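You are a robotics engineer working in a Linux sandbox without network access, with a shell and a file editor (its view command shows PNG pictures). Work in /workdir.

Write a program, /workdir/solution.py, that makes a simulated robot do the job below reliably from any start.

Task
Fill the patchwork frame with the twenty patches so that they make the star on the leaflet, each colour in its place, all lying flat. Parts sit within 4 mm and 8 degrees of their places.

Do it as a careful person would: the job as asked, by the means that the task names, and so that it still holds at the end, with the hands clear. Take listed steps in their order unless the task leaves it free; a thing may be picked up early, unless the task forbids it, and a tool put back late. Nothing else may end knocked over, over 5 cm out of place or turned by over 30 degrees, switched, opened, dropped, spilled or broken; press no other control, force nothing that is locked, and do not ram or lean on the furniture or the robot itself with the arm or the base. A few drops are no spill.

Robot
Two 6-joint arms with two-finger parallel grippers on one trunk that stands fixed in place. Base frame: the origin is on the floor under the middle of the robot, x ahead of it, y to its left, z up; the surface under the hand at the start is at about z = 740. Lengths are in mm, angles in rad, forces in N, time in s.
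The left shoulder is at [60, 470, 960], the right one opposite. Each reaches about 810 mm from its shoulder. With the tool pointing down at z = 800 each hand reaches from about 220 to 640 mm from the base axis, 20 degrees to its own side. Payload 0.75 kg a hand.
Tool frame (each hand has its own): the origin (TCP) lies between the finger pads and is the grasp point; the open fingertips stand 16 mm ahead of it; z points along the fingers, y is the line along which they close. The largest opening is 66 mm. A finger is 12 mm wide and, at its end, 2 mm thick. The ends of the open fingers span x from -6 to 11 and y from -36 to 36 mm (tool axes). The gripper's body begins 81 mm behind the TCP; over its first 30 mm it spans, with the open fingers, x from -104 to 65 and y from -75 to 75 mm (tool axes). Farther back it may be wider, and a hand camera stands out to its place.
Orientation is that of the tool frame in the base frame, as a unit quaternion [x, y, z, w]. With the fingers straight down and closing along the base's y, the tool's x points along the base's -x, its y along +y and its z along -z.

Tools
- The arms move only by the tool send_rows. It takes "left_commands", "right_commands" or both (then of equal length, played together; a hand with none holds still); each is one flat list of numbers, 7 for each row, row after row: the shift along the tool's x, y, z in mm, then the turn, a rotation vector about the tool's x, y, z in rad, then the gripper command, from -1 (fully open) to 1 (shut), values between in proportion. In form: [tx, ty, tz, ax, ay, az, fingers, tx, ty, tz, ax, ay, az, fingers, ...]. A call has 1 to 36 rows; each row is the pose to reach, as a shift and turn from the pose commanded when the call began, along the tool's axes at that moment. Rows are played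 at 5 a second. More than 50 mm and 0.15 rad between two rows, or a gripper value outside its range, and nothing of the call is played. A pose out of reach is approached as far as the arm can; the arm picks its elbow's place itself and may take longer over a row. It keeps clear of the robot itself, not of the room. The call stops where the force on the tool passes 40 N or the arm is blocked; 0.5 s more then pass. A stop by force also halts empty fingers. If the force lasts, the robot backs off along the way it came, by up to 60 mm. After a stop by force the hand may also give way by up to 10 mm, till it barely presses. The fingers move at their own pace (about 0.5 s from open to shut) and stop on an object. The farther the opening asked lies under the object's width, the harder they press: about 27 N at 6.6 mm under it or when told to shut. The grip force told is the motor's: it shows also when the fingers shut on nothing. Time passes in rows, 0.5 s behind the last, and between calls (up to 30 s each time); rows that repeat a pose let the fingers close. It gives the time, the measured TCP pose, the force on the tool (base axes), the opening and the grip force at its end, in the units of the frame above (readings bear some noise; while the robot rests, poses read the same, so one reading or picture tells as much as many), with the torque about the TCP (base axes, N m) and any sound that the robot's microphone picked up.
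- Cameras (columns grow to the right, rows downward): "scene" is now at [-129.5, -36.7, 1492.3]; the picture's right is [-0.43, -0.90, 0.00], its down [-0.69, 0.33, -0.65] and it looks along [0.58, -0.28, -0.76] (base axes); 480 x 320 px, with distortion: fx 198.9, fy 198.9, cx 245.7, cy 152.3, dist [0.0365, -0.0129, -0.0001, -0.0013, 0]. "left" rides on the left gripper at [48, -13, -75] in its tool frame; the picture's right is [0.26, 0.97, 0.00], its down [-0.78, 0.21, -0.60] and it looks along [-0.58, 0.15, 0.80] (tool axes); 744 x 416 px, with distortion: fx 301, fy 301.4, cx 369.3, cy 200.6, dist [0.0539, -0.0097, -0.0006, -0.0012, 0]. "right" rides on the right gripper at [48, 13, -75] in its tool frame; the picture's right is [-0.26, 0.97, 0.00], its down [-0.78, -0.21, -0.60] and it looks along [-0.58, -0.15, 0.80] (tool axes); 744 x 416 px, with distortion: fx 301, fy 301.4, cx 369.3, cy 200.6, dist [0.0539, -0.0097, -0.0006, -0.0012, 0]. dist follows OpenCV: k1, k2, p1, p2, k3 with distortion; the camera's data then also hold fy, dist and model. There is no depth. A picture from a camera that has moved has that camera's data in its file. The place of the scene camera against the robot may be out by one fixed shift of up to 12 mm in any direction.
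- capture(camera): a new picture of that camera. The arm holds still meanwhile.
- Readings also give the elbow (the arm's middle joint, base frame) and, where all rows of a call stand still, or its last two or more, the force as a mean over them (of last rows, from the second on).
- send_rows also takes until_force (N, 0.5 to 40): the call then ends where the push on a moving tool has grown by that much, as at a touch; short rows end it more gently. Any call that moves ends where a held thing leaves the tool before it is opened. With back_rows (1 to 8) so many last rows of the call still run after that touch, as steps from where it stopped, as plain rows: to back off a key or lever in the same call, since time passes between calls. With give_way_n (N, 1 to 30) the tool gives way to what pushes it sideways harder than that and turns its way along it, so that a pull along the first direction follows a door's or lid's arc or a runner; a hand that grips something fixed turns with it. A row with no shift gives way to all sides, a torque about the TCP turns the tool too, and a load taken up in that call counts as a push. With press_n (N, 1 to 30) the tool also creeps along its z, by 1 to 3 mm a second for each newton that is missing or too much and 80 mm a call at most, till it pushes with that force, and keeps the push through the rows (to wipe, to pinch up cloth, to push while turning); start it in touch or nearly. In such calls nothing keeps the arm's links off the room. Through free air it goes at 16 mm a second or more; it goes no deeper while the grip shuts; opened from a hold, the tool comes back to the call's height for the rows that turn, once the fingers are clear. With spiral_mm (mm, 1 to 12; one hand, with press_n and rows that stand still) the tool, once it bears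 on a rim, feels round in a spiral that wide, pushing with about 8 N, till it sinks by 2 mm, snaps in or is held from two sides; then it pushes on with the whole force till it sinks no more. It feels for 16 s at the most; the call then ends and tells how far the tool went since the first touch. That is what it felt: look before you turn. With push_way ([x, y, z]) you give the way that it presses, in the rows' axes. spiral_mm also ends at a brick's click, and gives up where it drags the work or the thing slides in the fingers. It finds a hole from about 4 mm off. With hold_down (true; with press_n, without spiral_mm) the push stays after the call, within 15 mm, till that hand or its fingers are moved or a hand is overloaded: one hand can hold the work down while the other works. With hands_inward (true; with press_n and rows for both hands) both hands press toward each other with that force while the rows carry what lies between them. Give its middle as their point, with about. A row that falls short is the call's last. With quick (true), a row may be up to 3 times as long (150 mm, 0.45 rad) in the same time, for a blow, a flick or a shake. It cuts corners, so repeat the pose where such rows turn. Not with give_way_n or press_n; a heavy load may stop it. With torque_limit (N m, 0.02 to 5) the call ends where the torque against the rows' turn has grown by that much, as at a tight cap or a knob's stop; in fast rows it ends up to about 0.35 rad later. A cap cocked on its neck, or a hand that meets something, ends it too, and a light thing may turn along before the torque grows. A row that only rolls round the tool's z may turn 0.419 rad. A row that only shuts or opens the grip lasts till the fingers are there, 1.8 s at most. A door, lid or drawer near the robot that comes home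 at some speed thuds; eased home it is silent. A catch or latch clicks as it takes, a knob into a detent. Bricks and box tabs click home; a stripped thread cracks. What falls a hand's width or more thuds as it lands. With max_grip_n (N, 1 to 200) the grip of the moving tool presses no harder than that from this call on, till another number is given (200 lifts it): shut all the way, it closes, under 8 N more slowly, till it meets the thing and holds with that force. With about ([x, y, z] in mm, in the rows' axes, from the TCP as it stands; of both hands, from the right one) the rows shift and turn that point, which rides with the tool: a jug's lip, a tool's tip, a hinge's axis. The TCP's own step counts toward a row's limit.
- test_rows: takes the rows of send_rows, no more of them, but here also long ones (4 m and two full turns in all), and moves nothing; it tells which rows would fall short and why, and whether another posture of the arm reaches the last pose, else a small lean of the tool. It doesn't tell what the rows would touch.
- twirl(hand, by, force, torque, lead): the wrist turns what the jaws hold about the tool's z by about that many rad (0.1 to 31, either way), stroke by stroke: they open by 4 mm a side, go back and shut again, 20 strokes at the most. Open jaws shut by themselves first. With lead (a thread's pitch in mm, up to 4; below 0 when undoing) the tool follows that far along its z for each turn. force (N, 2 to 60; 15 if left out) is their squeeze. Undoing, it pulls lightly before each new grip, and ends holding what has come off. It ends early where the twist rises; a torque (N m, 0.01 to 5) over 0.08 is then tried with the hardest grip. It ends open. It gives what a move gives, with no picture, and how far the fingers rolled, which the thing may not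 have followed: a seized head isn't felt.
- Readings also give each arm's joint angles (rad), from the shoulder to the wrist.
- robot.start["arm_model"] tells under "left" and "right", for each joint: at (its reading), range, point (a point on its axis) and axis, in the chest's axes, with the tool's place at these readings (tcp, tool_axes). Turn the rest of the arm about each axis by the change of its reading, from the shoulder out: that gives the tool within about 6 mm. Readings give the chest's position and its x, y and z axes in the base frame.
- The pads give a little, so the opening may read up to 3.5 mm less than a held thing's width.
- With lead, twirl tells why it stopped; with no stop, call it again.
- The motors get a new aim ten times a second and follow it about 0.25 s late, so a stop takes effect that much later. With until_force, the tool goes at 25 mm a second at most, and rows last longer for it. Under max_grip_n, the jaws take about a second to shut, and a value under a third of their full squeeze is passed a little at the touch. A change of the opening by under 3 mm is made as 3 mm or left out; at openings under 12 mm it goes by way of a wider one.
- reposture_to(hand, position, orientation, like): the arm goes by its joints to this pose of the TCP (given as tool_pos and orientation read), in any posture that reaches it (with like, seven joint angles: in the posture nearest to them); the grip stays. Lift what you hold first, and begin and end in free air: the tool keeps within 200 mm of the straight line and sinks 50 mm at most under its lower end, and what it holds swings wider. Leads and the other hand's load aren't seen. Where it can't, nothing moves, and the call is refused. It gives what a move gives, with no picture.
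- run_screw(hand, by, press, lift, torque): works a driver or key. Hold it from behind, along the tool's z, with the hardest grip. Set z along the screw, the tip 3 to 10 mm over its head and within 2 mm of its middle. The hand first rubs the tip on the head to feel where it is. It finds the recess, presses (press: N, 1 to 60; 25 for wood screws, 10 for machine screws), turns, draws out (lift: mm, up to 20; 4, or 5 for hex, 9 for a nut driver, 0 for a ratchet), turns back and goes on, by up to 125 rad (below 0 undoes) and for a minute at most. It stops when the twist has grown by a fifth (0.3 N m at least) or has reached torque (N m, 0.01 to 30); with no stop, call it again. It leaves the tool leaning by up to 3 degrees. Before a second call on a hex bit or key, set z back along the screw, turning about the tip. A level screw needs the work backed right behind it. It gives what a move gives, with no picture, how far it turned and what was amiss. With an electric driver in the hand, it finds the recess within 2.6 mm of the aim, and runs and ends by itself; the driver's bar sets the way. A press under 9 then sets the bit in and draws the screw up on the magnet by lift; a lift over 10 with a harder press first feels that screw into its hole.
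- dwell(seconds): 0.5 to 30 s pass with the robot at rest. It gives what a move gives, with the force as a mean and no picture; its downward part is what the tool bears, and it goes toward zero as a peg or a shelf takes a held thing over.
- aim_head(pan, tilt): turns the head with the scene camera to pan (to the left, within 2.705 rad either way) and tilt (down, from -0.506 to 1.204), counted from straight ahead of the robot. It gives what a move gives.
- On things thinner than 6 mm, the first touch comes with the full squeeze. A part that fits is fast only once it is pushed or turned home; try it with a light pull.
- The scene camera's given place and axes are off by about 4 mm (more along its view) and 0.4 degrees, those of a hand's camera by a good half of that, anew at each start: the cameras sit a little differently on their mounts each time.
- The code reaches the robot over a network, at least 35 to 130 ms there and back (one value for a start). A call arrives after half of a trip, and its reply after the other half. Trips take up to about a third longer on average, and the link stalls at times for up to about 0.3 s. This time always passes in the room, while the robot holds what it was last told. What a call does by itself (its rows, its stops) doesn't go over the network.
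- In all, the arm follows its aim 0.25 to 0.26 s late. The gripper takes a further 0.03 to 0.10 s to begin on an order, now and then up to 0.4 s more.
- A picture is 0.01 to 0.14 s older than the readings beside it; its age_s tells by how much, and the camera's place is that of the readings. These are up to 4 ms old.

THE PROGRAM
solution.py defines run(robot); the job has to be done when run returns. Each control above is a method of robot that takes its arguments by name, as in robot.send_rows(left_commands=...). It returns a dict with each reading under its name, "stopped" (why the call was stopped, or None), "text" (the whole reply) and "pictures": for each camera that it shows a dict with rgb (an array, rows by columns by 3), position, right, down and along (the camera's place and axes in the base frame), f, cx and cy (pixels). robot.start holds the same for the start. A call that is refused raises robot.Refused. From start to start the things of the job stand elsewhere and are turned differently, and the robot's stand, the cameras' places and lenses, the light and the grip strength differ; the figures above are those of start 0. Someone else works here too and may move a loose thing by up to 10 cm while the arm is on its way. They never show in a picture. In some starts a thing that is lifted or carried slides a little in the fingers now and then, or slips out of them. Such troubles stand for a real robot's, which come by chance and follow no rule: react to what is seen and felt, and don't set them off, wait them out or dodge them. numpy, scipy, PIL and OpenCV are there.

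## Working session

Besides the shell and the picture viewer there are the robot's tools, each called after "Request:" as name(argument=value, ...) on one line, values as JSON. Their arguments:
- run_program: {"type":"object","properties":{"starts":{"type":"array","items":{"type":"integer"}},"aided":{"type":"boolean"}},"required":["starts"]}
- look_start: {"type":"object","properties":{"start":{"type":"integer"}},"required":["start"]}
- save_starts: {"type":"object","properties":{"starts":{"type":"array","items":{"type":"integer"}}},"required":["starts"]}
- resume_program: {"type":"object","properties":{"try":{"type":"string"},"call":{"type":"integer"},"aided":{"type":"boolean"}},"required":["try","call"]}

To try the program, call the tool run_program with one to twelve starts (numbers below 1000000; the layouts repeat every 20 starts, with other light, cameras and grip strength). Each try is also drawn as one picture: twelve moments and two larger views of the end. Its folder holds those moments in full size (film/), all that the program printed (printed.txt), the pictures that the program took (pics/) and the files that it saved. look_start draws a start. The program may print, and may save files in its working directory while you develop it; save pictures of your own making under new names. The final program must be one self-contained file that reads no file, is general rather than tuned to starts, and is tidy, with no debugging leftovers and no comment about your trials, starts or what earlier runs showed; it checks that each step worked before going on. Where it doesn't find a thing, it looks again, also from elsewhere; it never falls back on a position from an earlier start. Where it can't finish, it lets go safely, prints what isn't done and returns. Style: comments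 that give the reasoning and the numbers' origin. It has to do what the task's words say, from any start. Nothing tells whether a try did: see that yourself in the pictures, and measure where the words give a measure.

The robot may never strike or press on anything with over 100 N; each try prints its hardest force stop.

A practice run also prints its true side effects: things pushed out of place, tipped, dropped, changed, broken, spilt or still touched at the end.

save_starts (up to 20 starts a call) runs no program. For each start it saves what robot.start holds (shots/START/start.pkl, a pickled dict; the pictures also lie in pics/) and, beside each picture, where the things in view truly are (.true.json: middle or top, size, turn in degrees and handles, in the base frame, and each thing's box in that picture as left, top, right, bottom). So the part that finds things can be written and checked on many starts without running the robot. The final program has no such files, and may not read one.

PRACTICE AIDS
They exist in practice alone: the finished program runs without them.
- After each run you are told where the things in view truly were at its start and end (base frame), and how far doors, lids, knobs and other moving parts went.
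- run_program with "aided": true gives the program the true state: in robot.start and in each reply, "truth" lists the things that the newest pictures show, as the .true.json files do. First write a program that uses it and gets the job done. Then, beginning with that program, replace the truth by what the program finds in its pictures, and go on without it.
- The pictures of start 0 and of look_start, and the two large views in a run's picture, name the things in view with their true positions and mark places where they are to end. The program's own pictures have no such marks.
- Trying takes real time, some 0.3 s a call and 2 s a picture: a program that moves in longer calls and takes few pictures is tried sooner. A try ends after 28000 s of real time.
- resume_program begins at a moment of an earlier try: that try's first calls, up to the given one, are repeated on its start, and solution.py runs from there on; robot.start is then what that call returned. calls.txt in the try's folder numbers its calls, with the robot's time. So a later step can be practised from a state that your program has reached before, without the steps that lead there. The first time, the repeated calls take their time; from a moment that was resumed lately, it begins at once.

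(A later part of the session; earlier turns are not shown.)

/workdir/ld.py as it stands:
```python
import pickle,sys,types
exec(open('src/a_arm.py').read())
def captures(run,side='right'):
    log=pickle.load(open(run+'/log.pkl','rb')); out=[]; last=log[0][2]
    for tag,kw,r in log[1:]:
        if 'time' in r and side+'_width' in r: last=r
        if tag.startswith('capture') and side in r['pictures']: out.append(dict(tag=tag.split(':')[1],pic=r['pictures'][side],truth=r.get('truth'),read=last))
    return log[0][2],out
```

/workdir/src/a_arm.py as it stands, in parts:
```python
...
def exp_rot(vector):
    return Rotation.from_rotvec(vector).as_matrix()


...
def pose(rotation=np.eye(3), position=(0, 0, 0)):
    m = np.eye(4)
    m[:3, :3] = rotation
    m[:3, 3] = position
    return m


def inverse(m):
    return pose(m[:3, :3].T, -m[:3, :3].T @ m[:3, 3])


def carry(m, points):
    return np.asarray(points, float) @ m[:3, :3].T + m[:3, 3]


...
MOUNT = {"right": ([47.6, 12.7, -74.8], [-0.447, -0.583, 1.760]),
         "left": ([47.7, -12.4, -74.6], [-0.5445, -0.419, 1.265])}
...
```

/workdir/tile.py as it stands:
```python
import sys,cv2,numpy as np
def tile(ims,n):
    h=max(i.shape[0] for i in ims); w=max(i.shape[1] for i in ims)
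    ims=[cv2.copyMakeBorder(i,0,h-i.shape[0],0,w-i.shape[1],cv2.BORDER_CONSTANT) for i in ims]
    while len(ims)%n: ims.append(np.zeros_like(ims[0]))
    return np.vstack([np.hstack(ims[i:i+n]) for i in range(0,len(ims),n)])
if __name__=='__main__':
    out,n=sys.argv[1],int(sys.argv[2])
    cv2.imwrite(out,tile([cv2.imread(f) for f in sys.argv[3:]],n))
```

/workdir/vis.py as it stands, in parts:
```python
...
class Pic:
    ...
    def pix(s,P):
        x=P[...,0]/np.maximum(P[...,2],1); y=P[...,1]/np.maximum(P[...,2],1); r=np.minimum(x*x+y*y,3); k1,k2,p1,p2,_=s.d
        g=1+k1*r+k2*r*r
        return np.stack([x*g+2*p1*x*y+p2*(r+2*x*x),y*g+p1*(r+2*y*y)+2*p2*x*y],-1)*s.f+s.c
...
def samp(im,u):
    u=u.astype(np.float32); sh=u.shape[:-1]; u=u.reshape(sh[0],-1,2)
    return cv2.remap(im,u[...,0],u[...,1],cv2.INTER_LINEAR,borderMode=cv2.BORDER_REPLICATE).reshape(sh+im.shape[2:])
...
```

View /workdir/v/a.png

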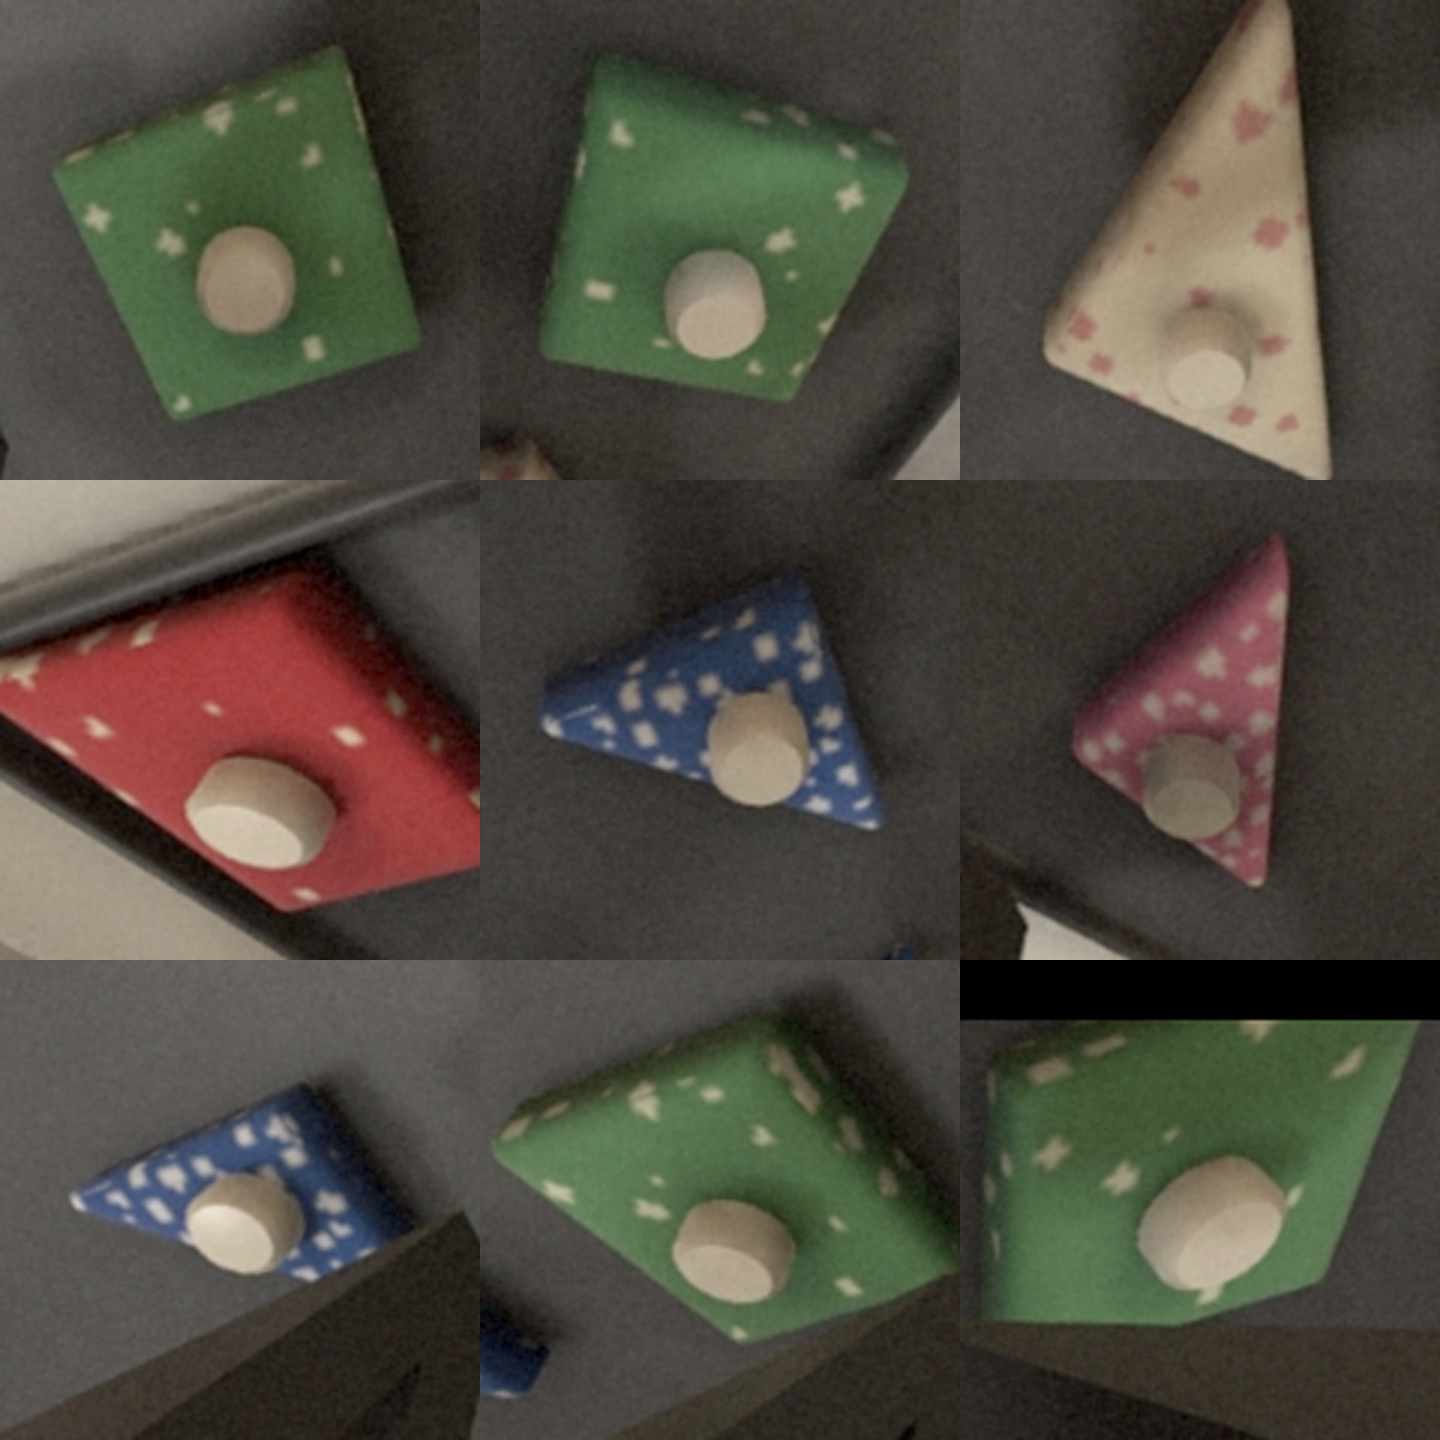

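View /workdir/v/b.png

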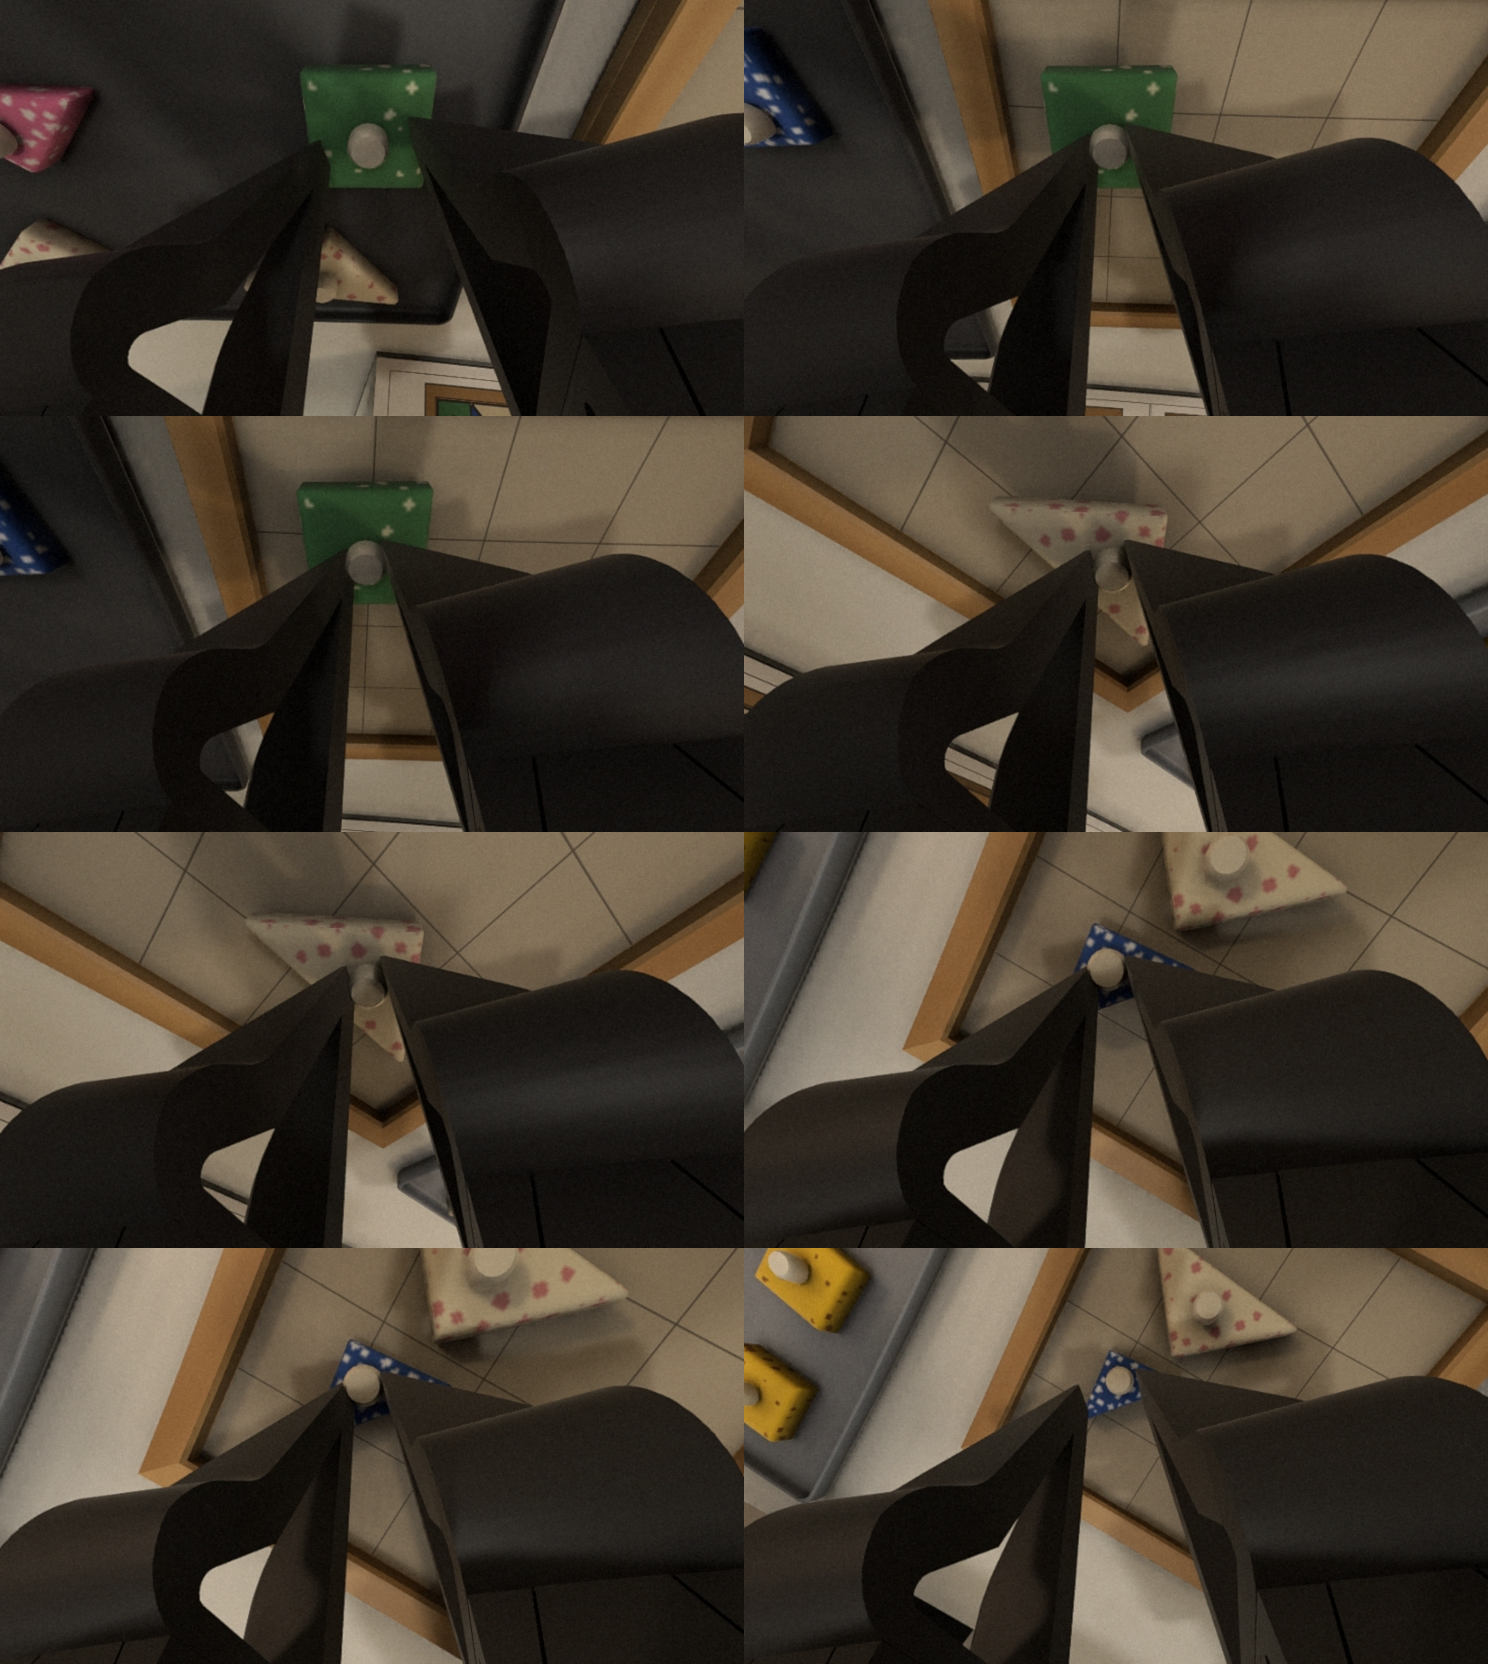

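```bash
cd /workdir && cat > top0.py <<'E'
import pickle,json,glob
from vis import *
from tile import tile
ims=[]
for k in range(20):
    st=pickle.load(open(f'shots/{k}/start.pkl','rb')); p=Pic(st['pictures']['scene'])
    X,Y=np.meshgrid(np.arange(950,100,-3.),np.arange(500,-850,-3.),indexing='ij')
    P=np.stack([X,Y,X*0+742],-1); im=samp(p.im,p.pix((P-p.pos)@p.R)); im=(255*(im/255)**.75).astype(np.uint8)[...,::-1].copy()
    for y in (470,-470): cv2.circle(im,(int((500-y)/3),int((950-60)/3)),int(590/3),(0,0,255))
    cv2.putText(im,str(k),(5,20),0,.7,(0,255,255),2); ims.append(im)
cv2.imwrite('v/a.png',tile(ims,4))
E
python3 top0.py
```

```text
(no output)
```

View /workdir/v/a.png

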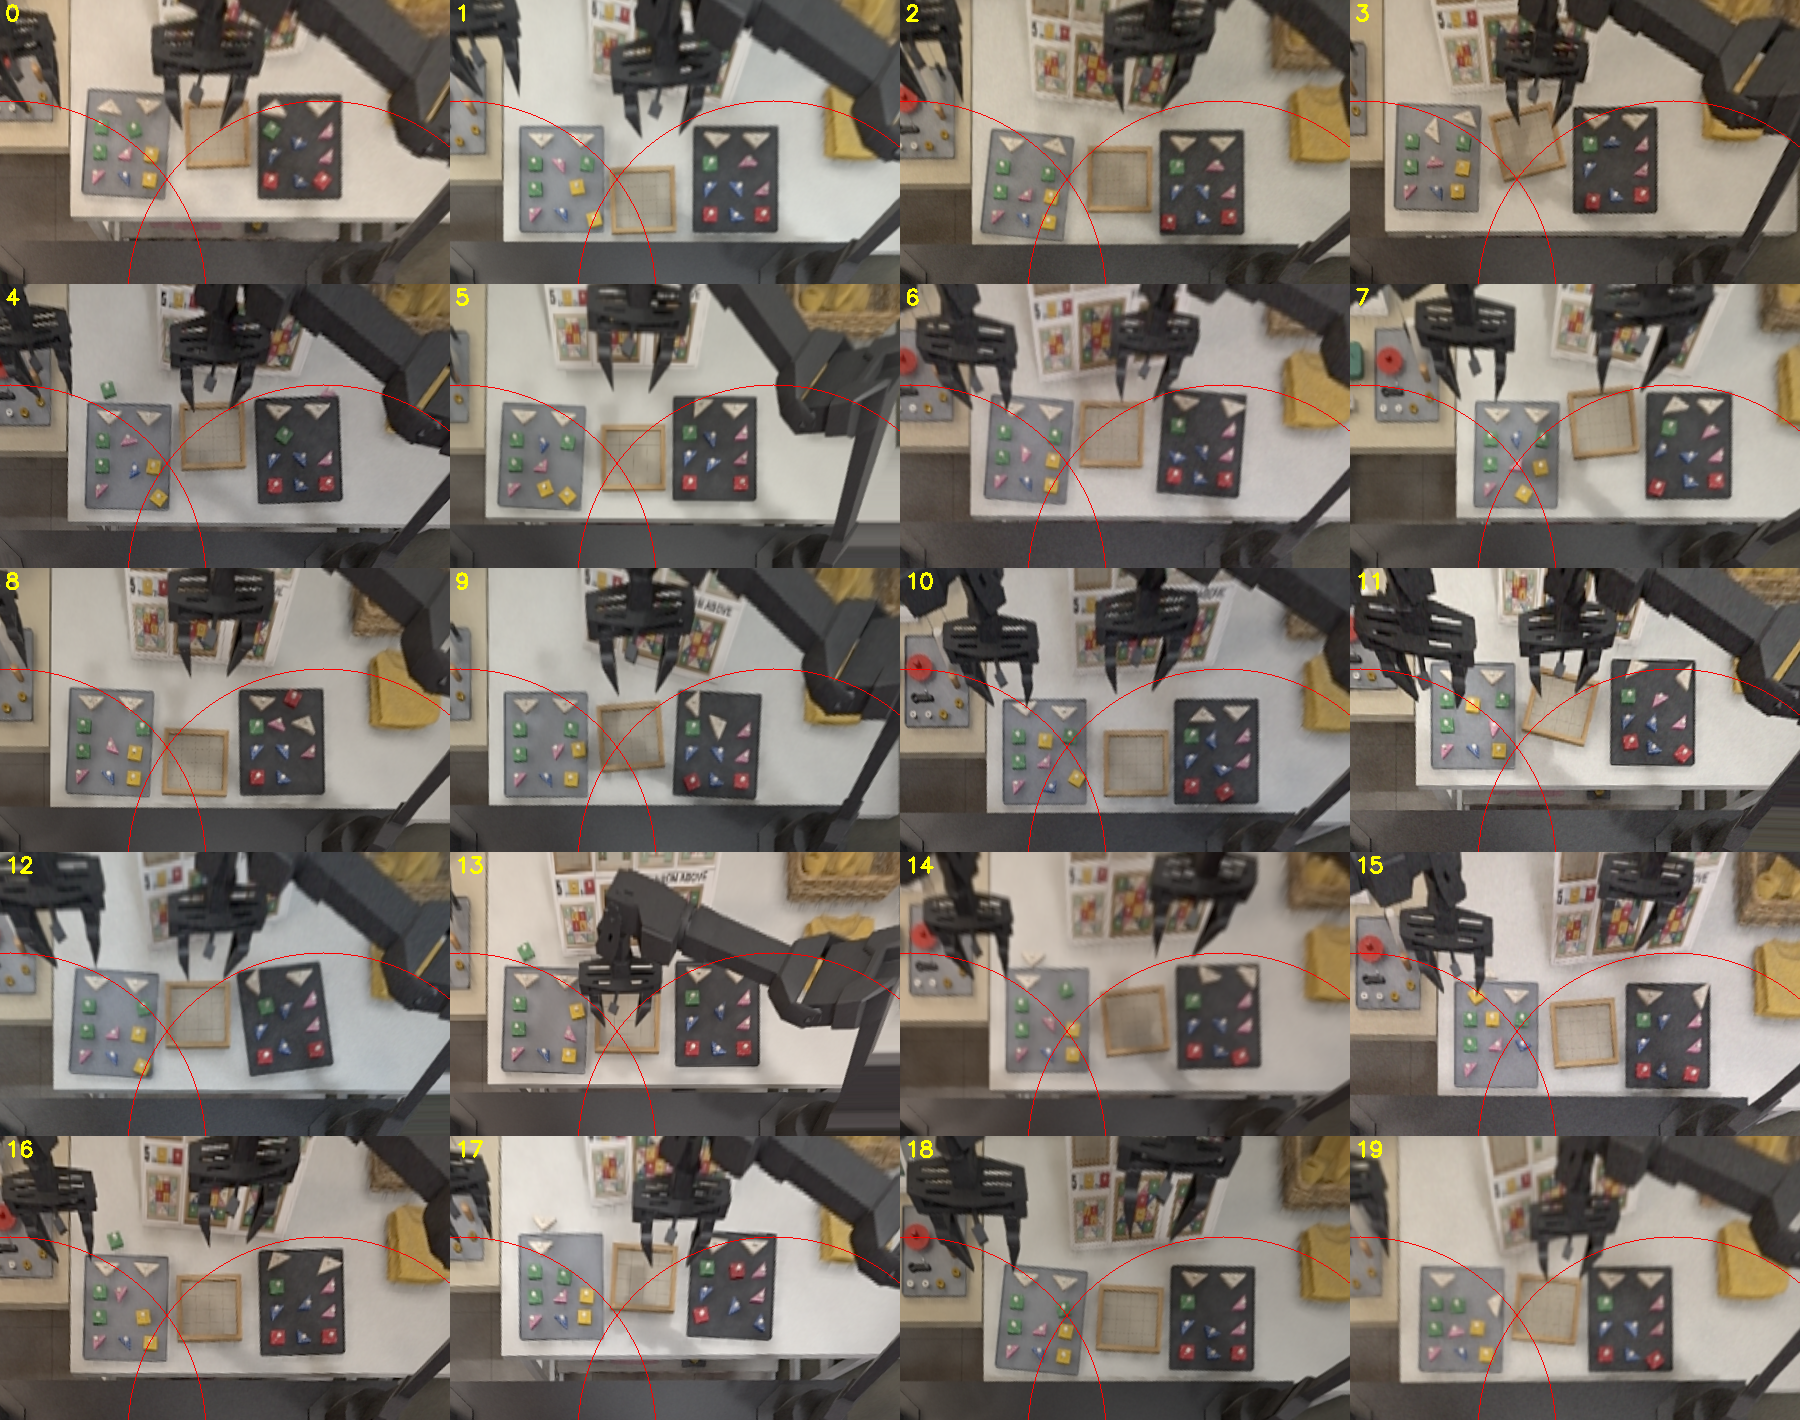

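```bash
cd /workdir && cat > fm0.py <<'E'
from ld import *
from tile import tile
st,C=captures('runs/007_start2')
G={}
for c in C: G.setdefault(round(c['read']['right_width']),[]).append(c['pic']['rgb'])
print({k:len(v) for k,v in G.items()})
ims=[]
for k in sorted(G):
    m=np.max([cv2.GaussianBlur(a,(0,0),.7) for a in G[k]],0); im=(255*(m/255.)**.55).astype(np.uint8)[...,::-1].copy()
    for x in range(0,744,50): cv2.line(im,(x,0),(x,6),(0,0,255)); cv2.putText(im,str(x),(x,16),0,.3,(0,0,255))
    for y in range(0,416,50): cv2.line(im,(0,y),(6,y),(0,0,255)); cv2.putText(im,str(y),(8,y+3),0,.3,(0,0,255))
    ims.append(im)
log=pickle.load(open('runs/004_start2/log.pkl','rb'))
L=[r['pictures']['left']['rgb'] for t,r,c in log if 'left' in r.get('pictures',{})]
print(len(L)); m=np.max(L,0); ims.append((255*(m/255.)**.55).astype(np.uint8)[...,::-1])
cv2.imwrite('v/a.png',tile(ims,2))
E
python3 fm0.py
```

```text
{66: 43, 28: 6, 11: 15, 18: 6}
28
```

View /workdir/v/a.png

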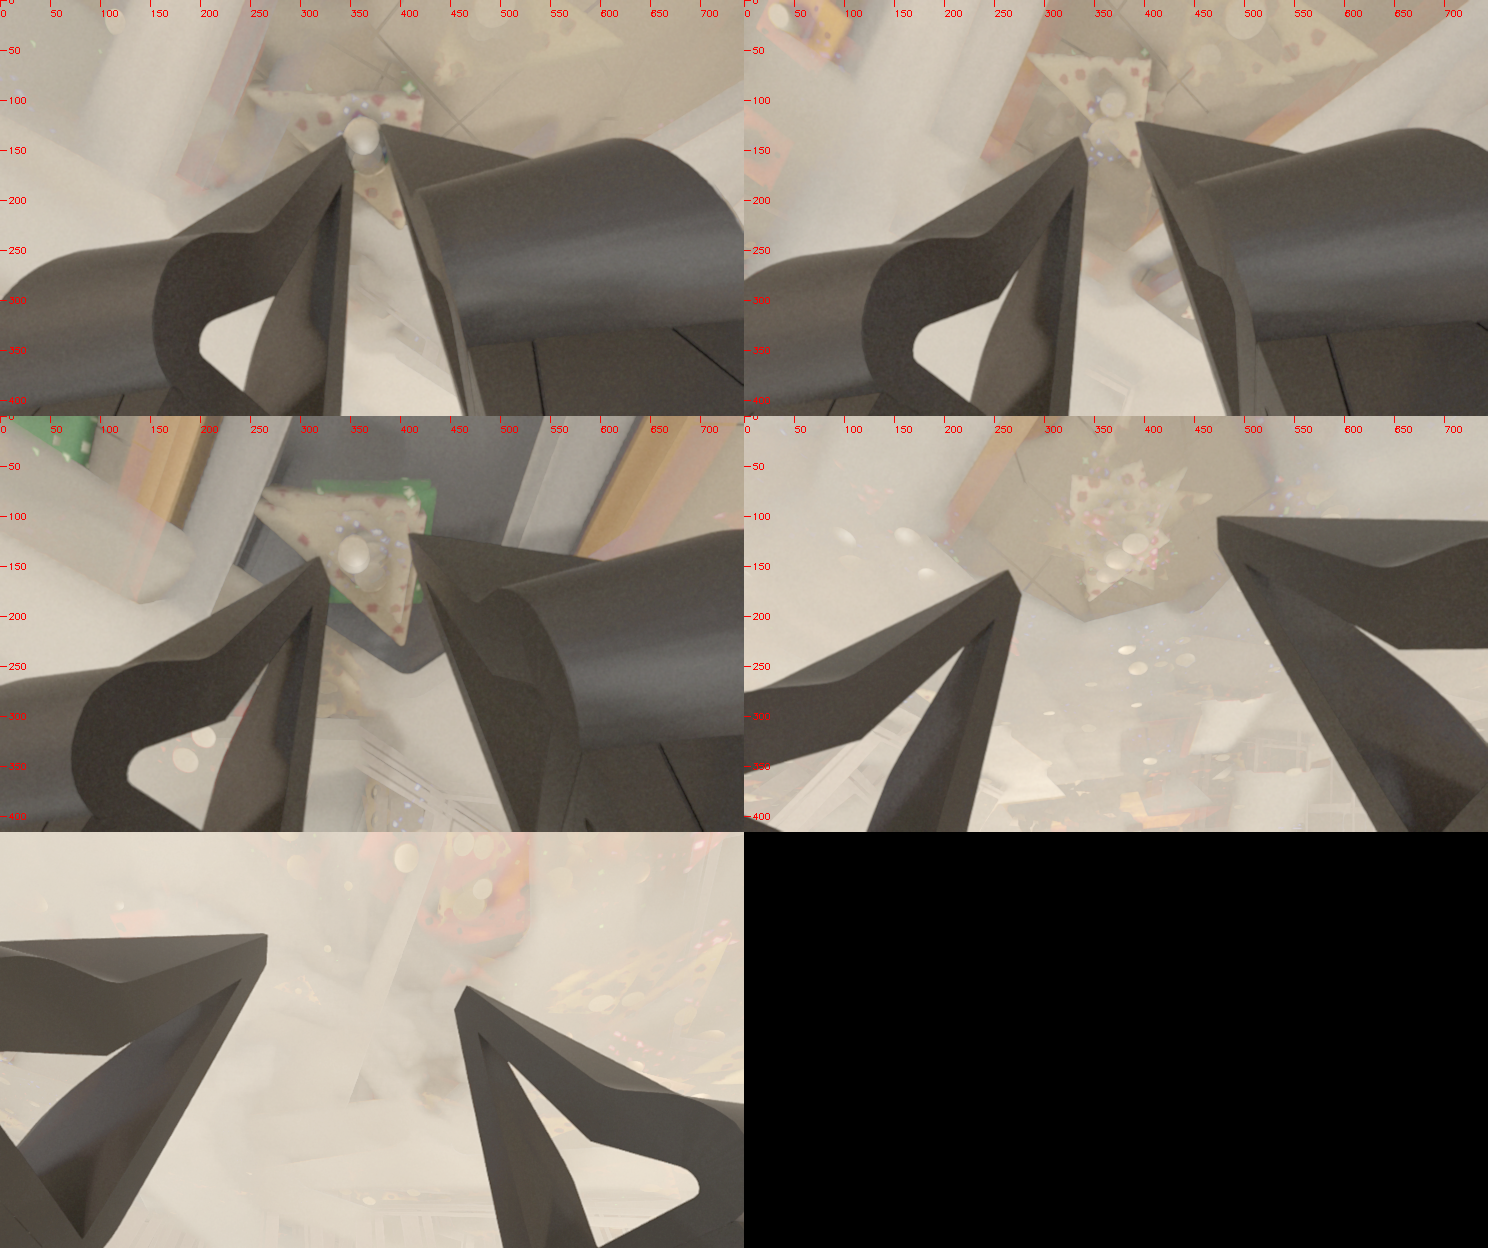

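```bash
cd /workdir && cat > fm1.py <<'E'
from ld import *
from tile import tile
from scipy.optimize import minimize
np.set_printoptions(precision=1,suppress=True,linewidth=200)
st,C=captures('runs/007_start2')
G={}
for c in C: G.setdefault(round(c['read']['right_width']),[]).append(c)
p=C[0]['pic']; K=np.array([[p['f'],0,p['cx']],[0,p['fy'],p['cy']],[0,0,1]]); mp=cv2.initUndistortRectifyMap(K,np.array(p['dist'],float),None,K,(744,416),cv2.CV_32FC1)
valid=cv2.remap(np.ones((416,744),np.uint8),*mp,cv2.INTER_NEAREST)>0
M=pose(exp_rot([7.2e-3,1.2e-3,.1e-3])@exp_rot(MOUNT['right'][1]),np.array(MOUNT['right'][0])+[-3.1,.07,1.4]); Mi=inverse(M)
D={}
for k in (11,18,66):
    m=cv2.remap(np.max([cv2.GaussianBlur(c['pic']['rgb'],(0,0),.7) for c in G[k]],0),*mp,cv2.INTER_LINEAR)
    f=(m.max(2)<(95 if k==66 else 62)).astype(np.uint8)&valid
    if k!=66:
        f[175:,430:]|=(m.max(2)<95)[175:,430:]&valid[175:,430:]; f[140:,560:]|=(m.max(2)<95)[140:,560:]&valid[140:,560:]; f[240:,:200]|=(m.max(2)<95)[240:,:200]&valid[240:,:200]
    D[k]=(m,cv2.morphologyEx(f,cv2.MORPH_OPEN,np.ones((3,3)))>0,np.mean([c['read']['right_width'] for c in G[k]]))
def pieces(x):
    a=np.array([[x[0],x[2],16],[x[1],x[2],16],[x[0],x[3],16],[x[1],x[3],16],[x[4],x[18],-40],[x[5],x[18],-40],[x[6],x[7],-40],[x[5],x[7],-40]])
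    b=np.array([[x[8],x[9],x[10]],[x[11],x[12],x[13]],[x[14],x[15],x[16]],[x[17],60,-60],[0,8,-30],[0,8,-50],[0,60,-50]])
    return a,b
def render(x,w,s=1):
    im=np.zeros((416,744),np.uint8)
    for sg in (-1,1):
        for P in pieces(x):
            c=carry(Mi,(P+[0,w/2,0])*[1,sg,1]); u=(c[:,:2]/np.maximum(c[:,2:],1))@K[:2,:2].T+K[:2,2]
            cv2.fillConvexPoly(im,cv2.convexHull((np.clip(u,-5e3,5e3)*16).astype(np.int32)),255,cv2.LINE_AA,4)
    return im/255
yy,xx=np.mgrid[:416,:744]; W=1+6*np.exp(-((xx-370)**2+(yy-150)**2)/2/90**2)
def cost(x): return sum((W*valid*np.where(f,6*(1-r),r)).sum() for r,f in ((render(x,w),f) for m,f,w in D.values()))/1e3
x=np.array([5,-4,0,2,28,-28,25,25, 22,10,-30, 30,30,-38, 28,10,-45,30,0.])
rng=np.random.default_rng(0); best=cost(x)
for it in range(2500):
    y=x+rng.normal(size=len(x))*(rng.random(len(x))<.2)*np.r_[[.3]*4,[1.5]*14,.4]*rng.choice([.3,1,3]); c=cost(y)
    if c<best: x,best=y,c
print(best,x); print(*pieces(x),sep='\n')
ims=[]
for m,f,w in D.values():
    im=(255*(m/255.)**.55).astype(np.uint8)[...,::-1].copy(); r=(render(x,w)>.5).astype(np.uint8); im[(r-cv2.erode(r,np.ones((3,3))))>0]=(0,0,255); im[f&(r==0)]=(0,255,0); ims.append(im)
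cv2.imwrite('v/a.png',tile(ims,2))
E
time python3 fm1.py
```

```text
67.97403567705008 [  8.2   3.3  -1.8   1.3  -9.8 -39.5   9.3  57.2  -3.    1.9  -1.2  21.6   5.9 -35.7 -31.1   7.7 -62.8  31.4  12.5]
[[  8.2  -1.8  16. ]
 [  3.3  -1.8  16. ]
 [  8.2   1.3  16. ]
 [  3.3   1.3  16. ]
 [ -9.8  12.5 -40. ]
 [-39.5  12.5 -40. ]
 [  9.3  57.2 -40. ]
 [-39.5  57.2 -40. ]]
[[ -3.    1.9  -1.2]
 [ 21.6   5.9 -35.7]
 [-31.1   7.7 -62.8]
 [ 31.4  60.  -60. ]
 [  0.    8.  -30. ]
 [  0.    8.  -50. ]
 [  0.   60.  -50. ]]
real	0m7.098s
user	0m7.189s
sys	0m0.124s
```

View /workdir/v/a.png

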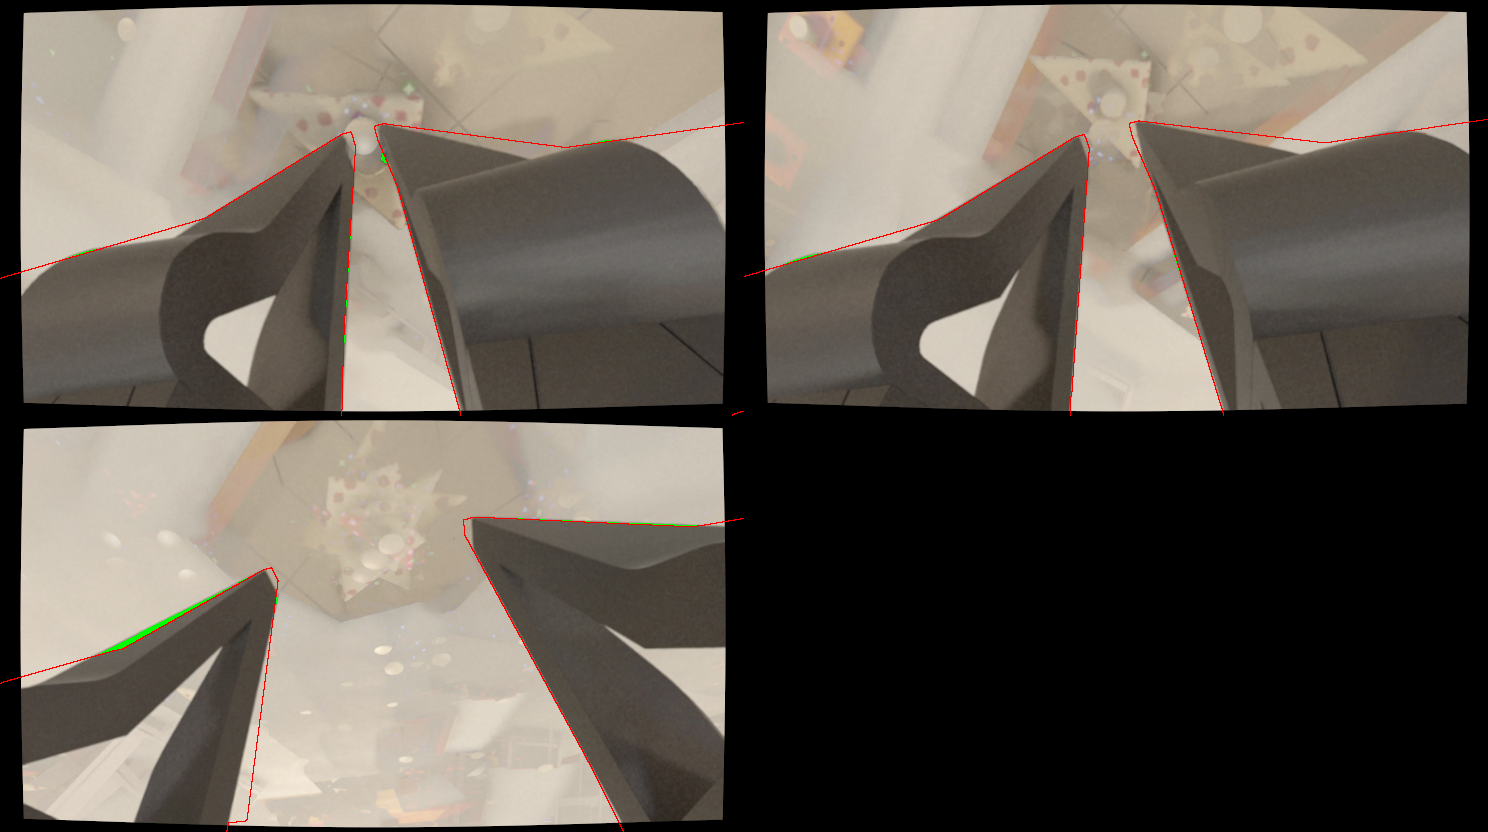

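```bash
cd /workdir && cat > fm2.py <<'E'
src=open('fm1.py').read().split('def pieces')[0]; exec(src)
def ray(u): x=cv2.undistortPoints(np.array([[u]],float),K,np.array(p['dist'],float))[0,0]; return M[:3,:3]@[*x,1]
def proj(P): c=carry(Mi,P); return c[:2]/c[2]
def nrm(u): return cv2.undistortPoints(np.array([[u]],float),K,np.array(p['dist'],float))[0,0]
def tri(obs):
    f=lambda x:np.concatenate([(proj(np.array([x[0],sg*(x[1]+w/2),x[2]]))-nrm(u))*301 for sg,w,u in obs]); s=least_squares(f,[0,0,16.]); print(s.x,s.fun)
tri([(-1,66,(265,154)),(1,66,(474,101)),(-1,11.1,(343,135)),(1,11.1,(381,125)),(-1,28,(320,141)),(1,28,(410,118))])
tri([(-1,66,(277,178)),(1,66,(475,133))])
def line(obs,z):
    def f(x):
        r=[]
        for sg,w,us in obs:
            a,b=[proj(np.array([x[i],sg*(x[i+1]+w/2),zz])) for i,zz in ((0,16),(2,z))]; t=(b-a)/np.linalg.norm(b-a)
            r+=[301*(t[0]*(nrm(u)-a)[1]-t[1]*(nrm(u)-a)[0]) for u in us]
        return np.array(r)
    s=least_squares(f,[3,1,10,10.]); print(s.x,s.fun)
line([(-1,66,[(265,154),(100,240)]),(1,66,[(474,101),(740,105)]),(-1,11.1,[(343,135),(172,238)]),(1,11.1,[(381,125),(530,158)])],-30)
line([(-1,66,[(277,178),(222,415)]),(1,66,[(475,133),(634,415)]),(-1,11.1,[(354,175),(340,415)]),(1,11.1,[(393,185),(465,415)])],-30)
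E
python3 fm2.py
```

```text
[ 7.5  0.8 16.5] [-0.5 -0.1 -1.3  0.9  0.4 -0.3  1.4 -0.  -1.5 -0.2 -0.9  0.2]
[-2.4  0.9 16.3] [ 0.1  0.6 -0.1 -0.5]
[ 7.5  1.3 16.1 24.1] [-0.2 -3.6 -1.  -3.1 -0.  -0.2  0.4  1. ]
[  0.9  -1.  -17.6   4.7] [-0.9  0.2 -1.9 -0.7 -0.7 -1.4  0.7 -0.3]
```

```bash
cd /workdir && python3 - <<'E'
s=open('fm1.py').read()
a=s.index('def pieces'); b=s.index('def render')
s=s[:a]+'''def pieces(x):
    a=np.array([[7.5,0,16.3],[-2.5,0,16.3],[7.5,2,16.3],[-2.5,2,16.3],[x[0],x[1],-45],[x[2],x[3],-45],[x[4],x[5],-45]])
    b=np.array([[x[6],x[7],x[8]],[x[9],x[10],x[11]],[x[12],x[13],-60],[0,x[14],-30],[x[15],x[14],-60],[0,60,-60]])
    return a,b
'''+s[b:]
s=s.replace("x=np.array([5,-4,0,2,28,-28,25,25, 22,10,-30, 30,30,-38, 28,10,-45,30,0.])","x=np.array([19,32,-22,2,19,3, 19,6,-33, 22,25,-40, 22,50,6,-20.])").replace("np.r_[[.3]*4,[1.5]*14,.4]","1.").replace('range(2500)','range(6000)').replace("c=cost(y)","c=cost(y)+.002*((y-x0)**2).sum()").replace("best=cost(x)","best=cost(x); x0=x.copy()")
open('fm3.py','w').write(s)
E
python3 fm3.py
```

```text
51.17286592664615 [ 20.3  28.4 -23.1   6.3  18.9   5.4  14.8   6.4 -32.8  25.   28.4 -43.8  27.1  44.1   6.2 -41.9]
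[[  7.5   0.   16.3]
 [ -2.5   0.   16.3]
 [  7.5   2.   16.3]
 [ -2.5   2.   16.3]
 [ 20.3  28.4 -45. ]
 [-23.1   6.3 -45. ]
 [ 18.9   5.4 -45. ]]
[[ 14.8   6.4 -32.8]
 [ 25.   28.4 -43.8]
 [ 27.1  44.1 -60. ]
 [  0.    6.2 -30. ]
 [-41.9   6.2 -60. ]
 [  0.   60.  -60. ]]
```

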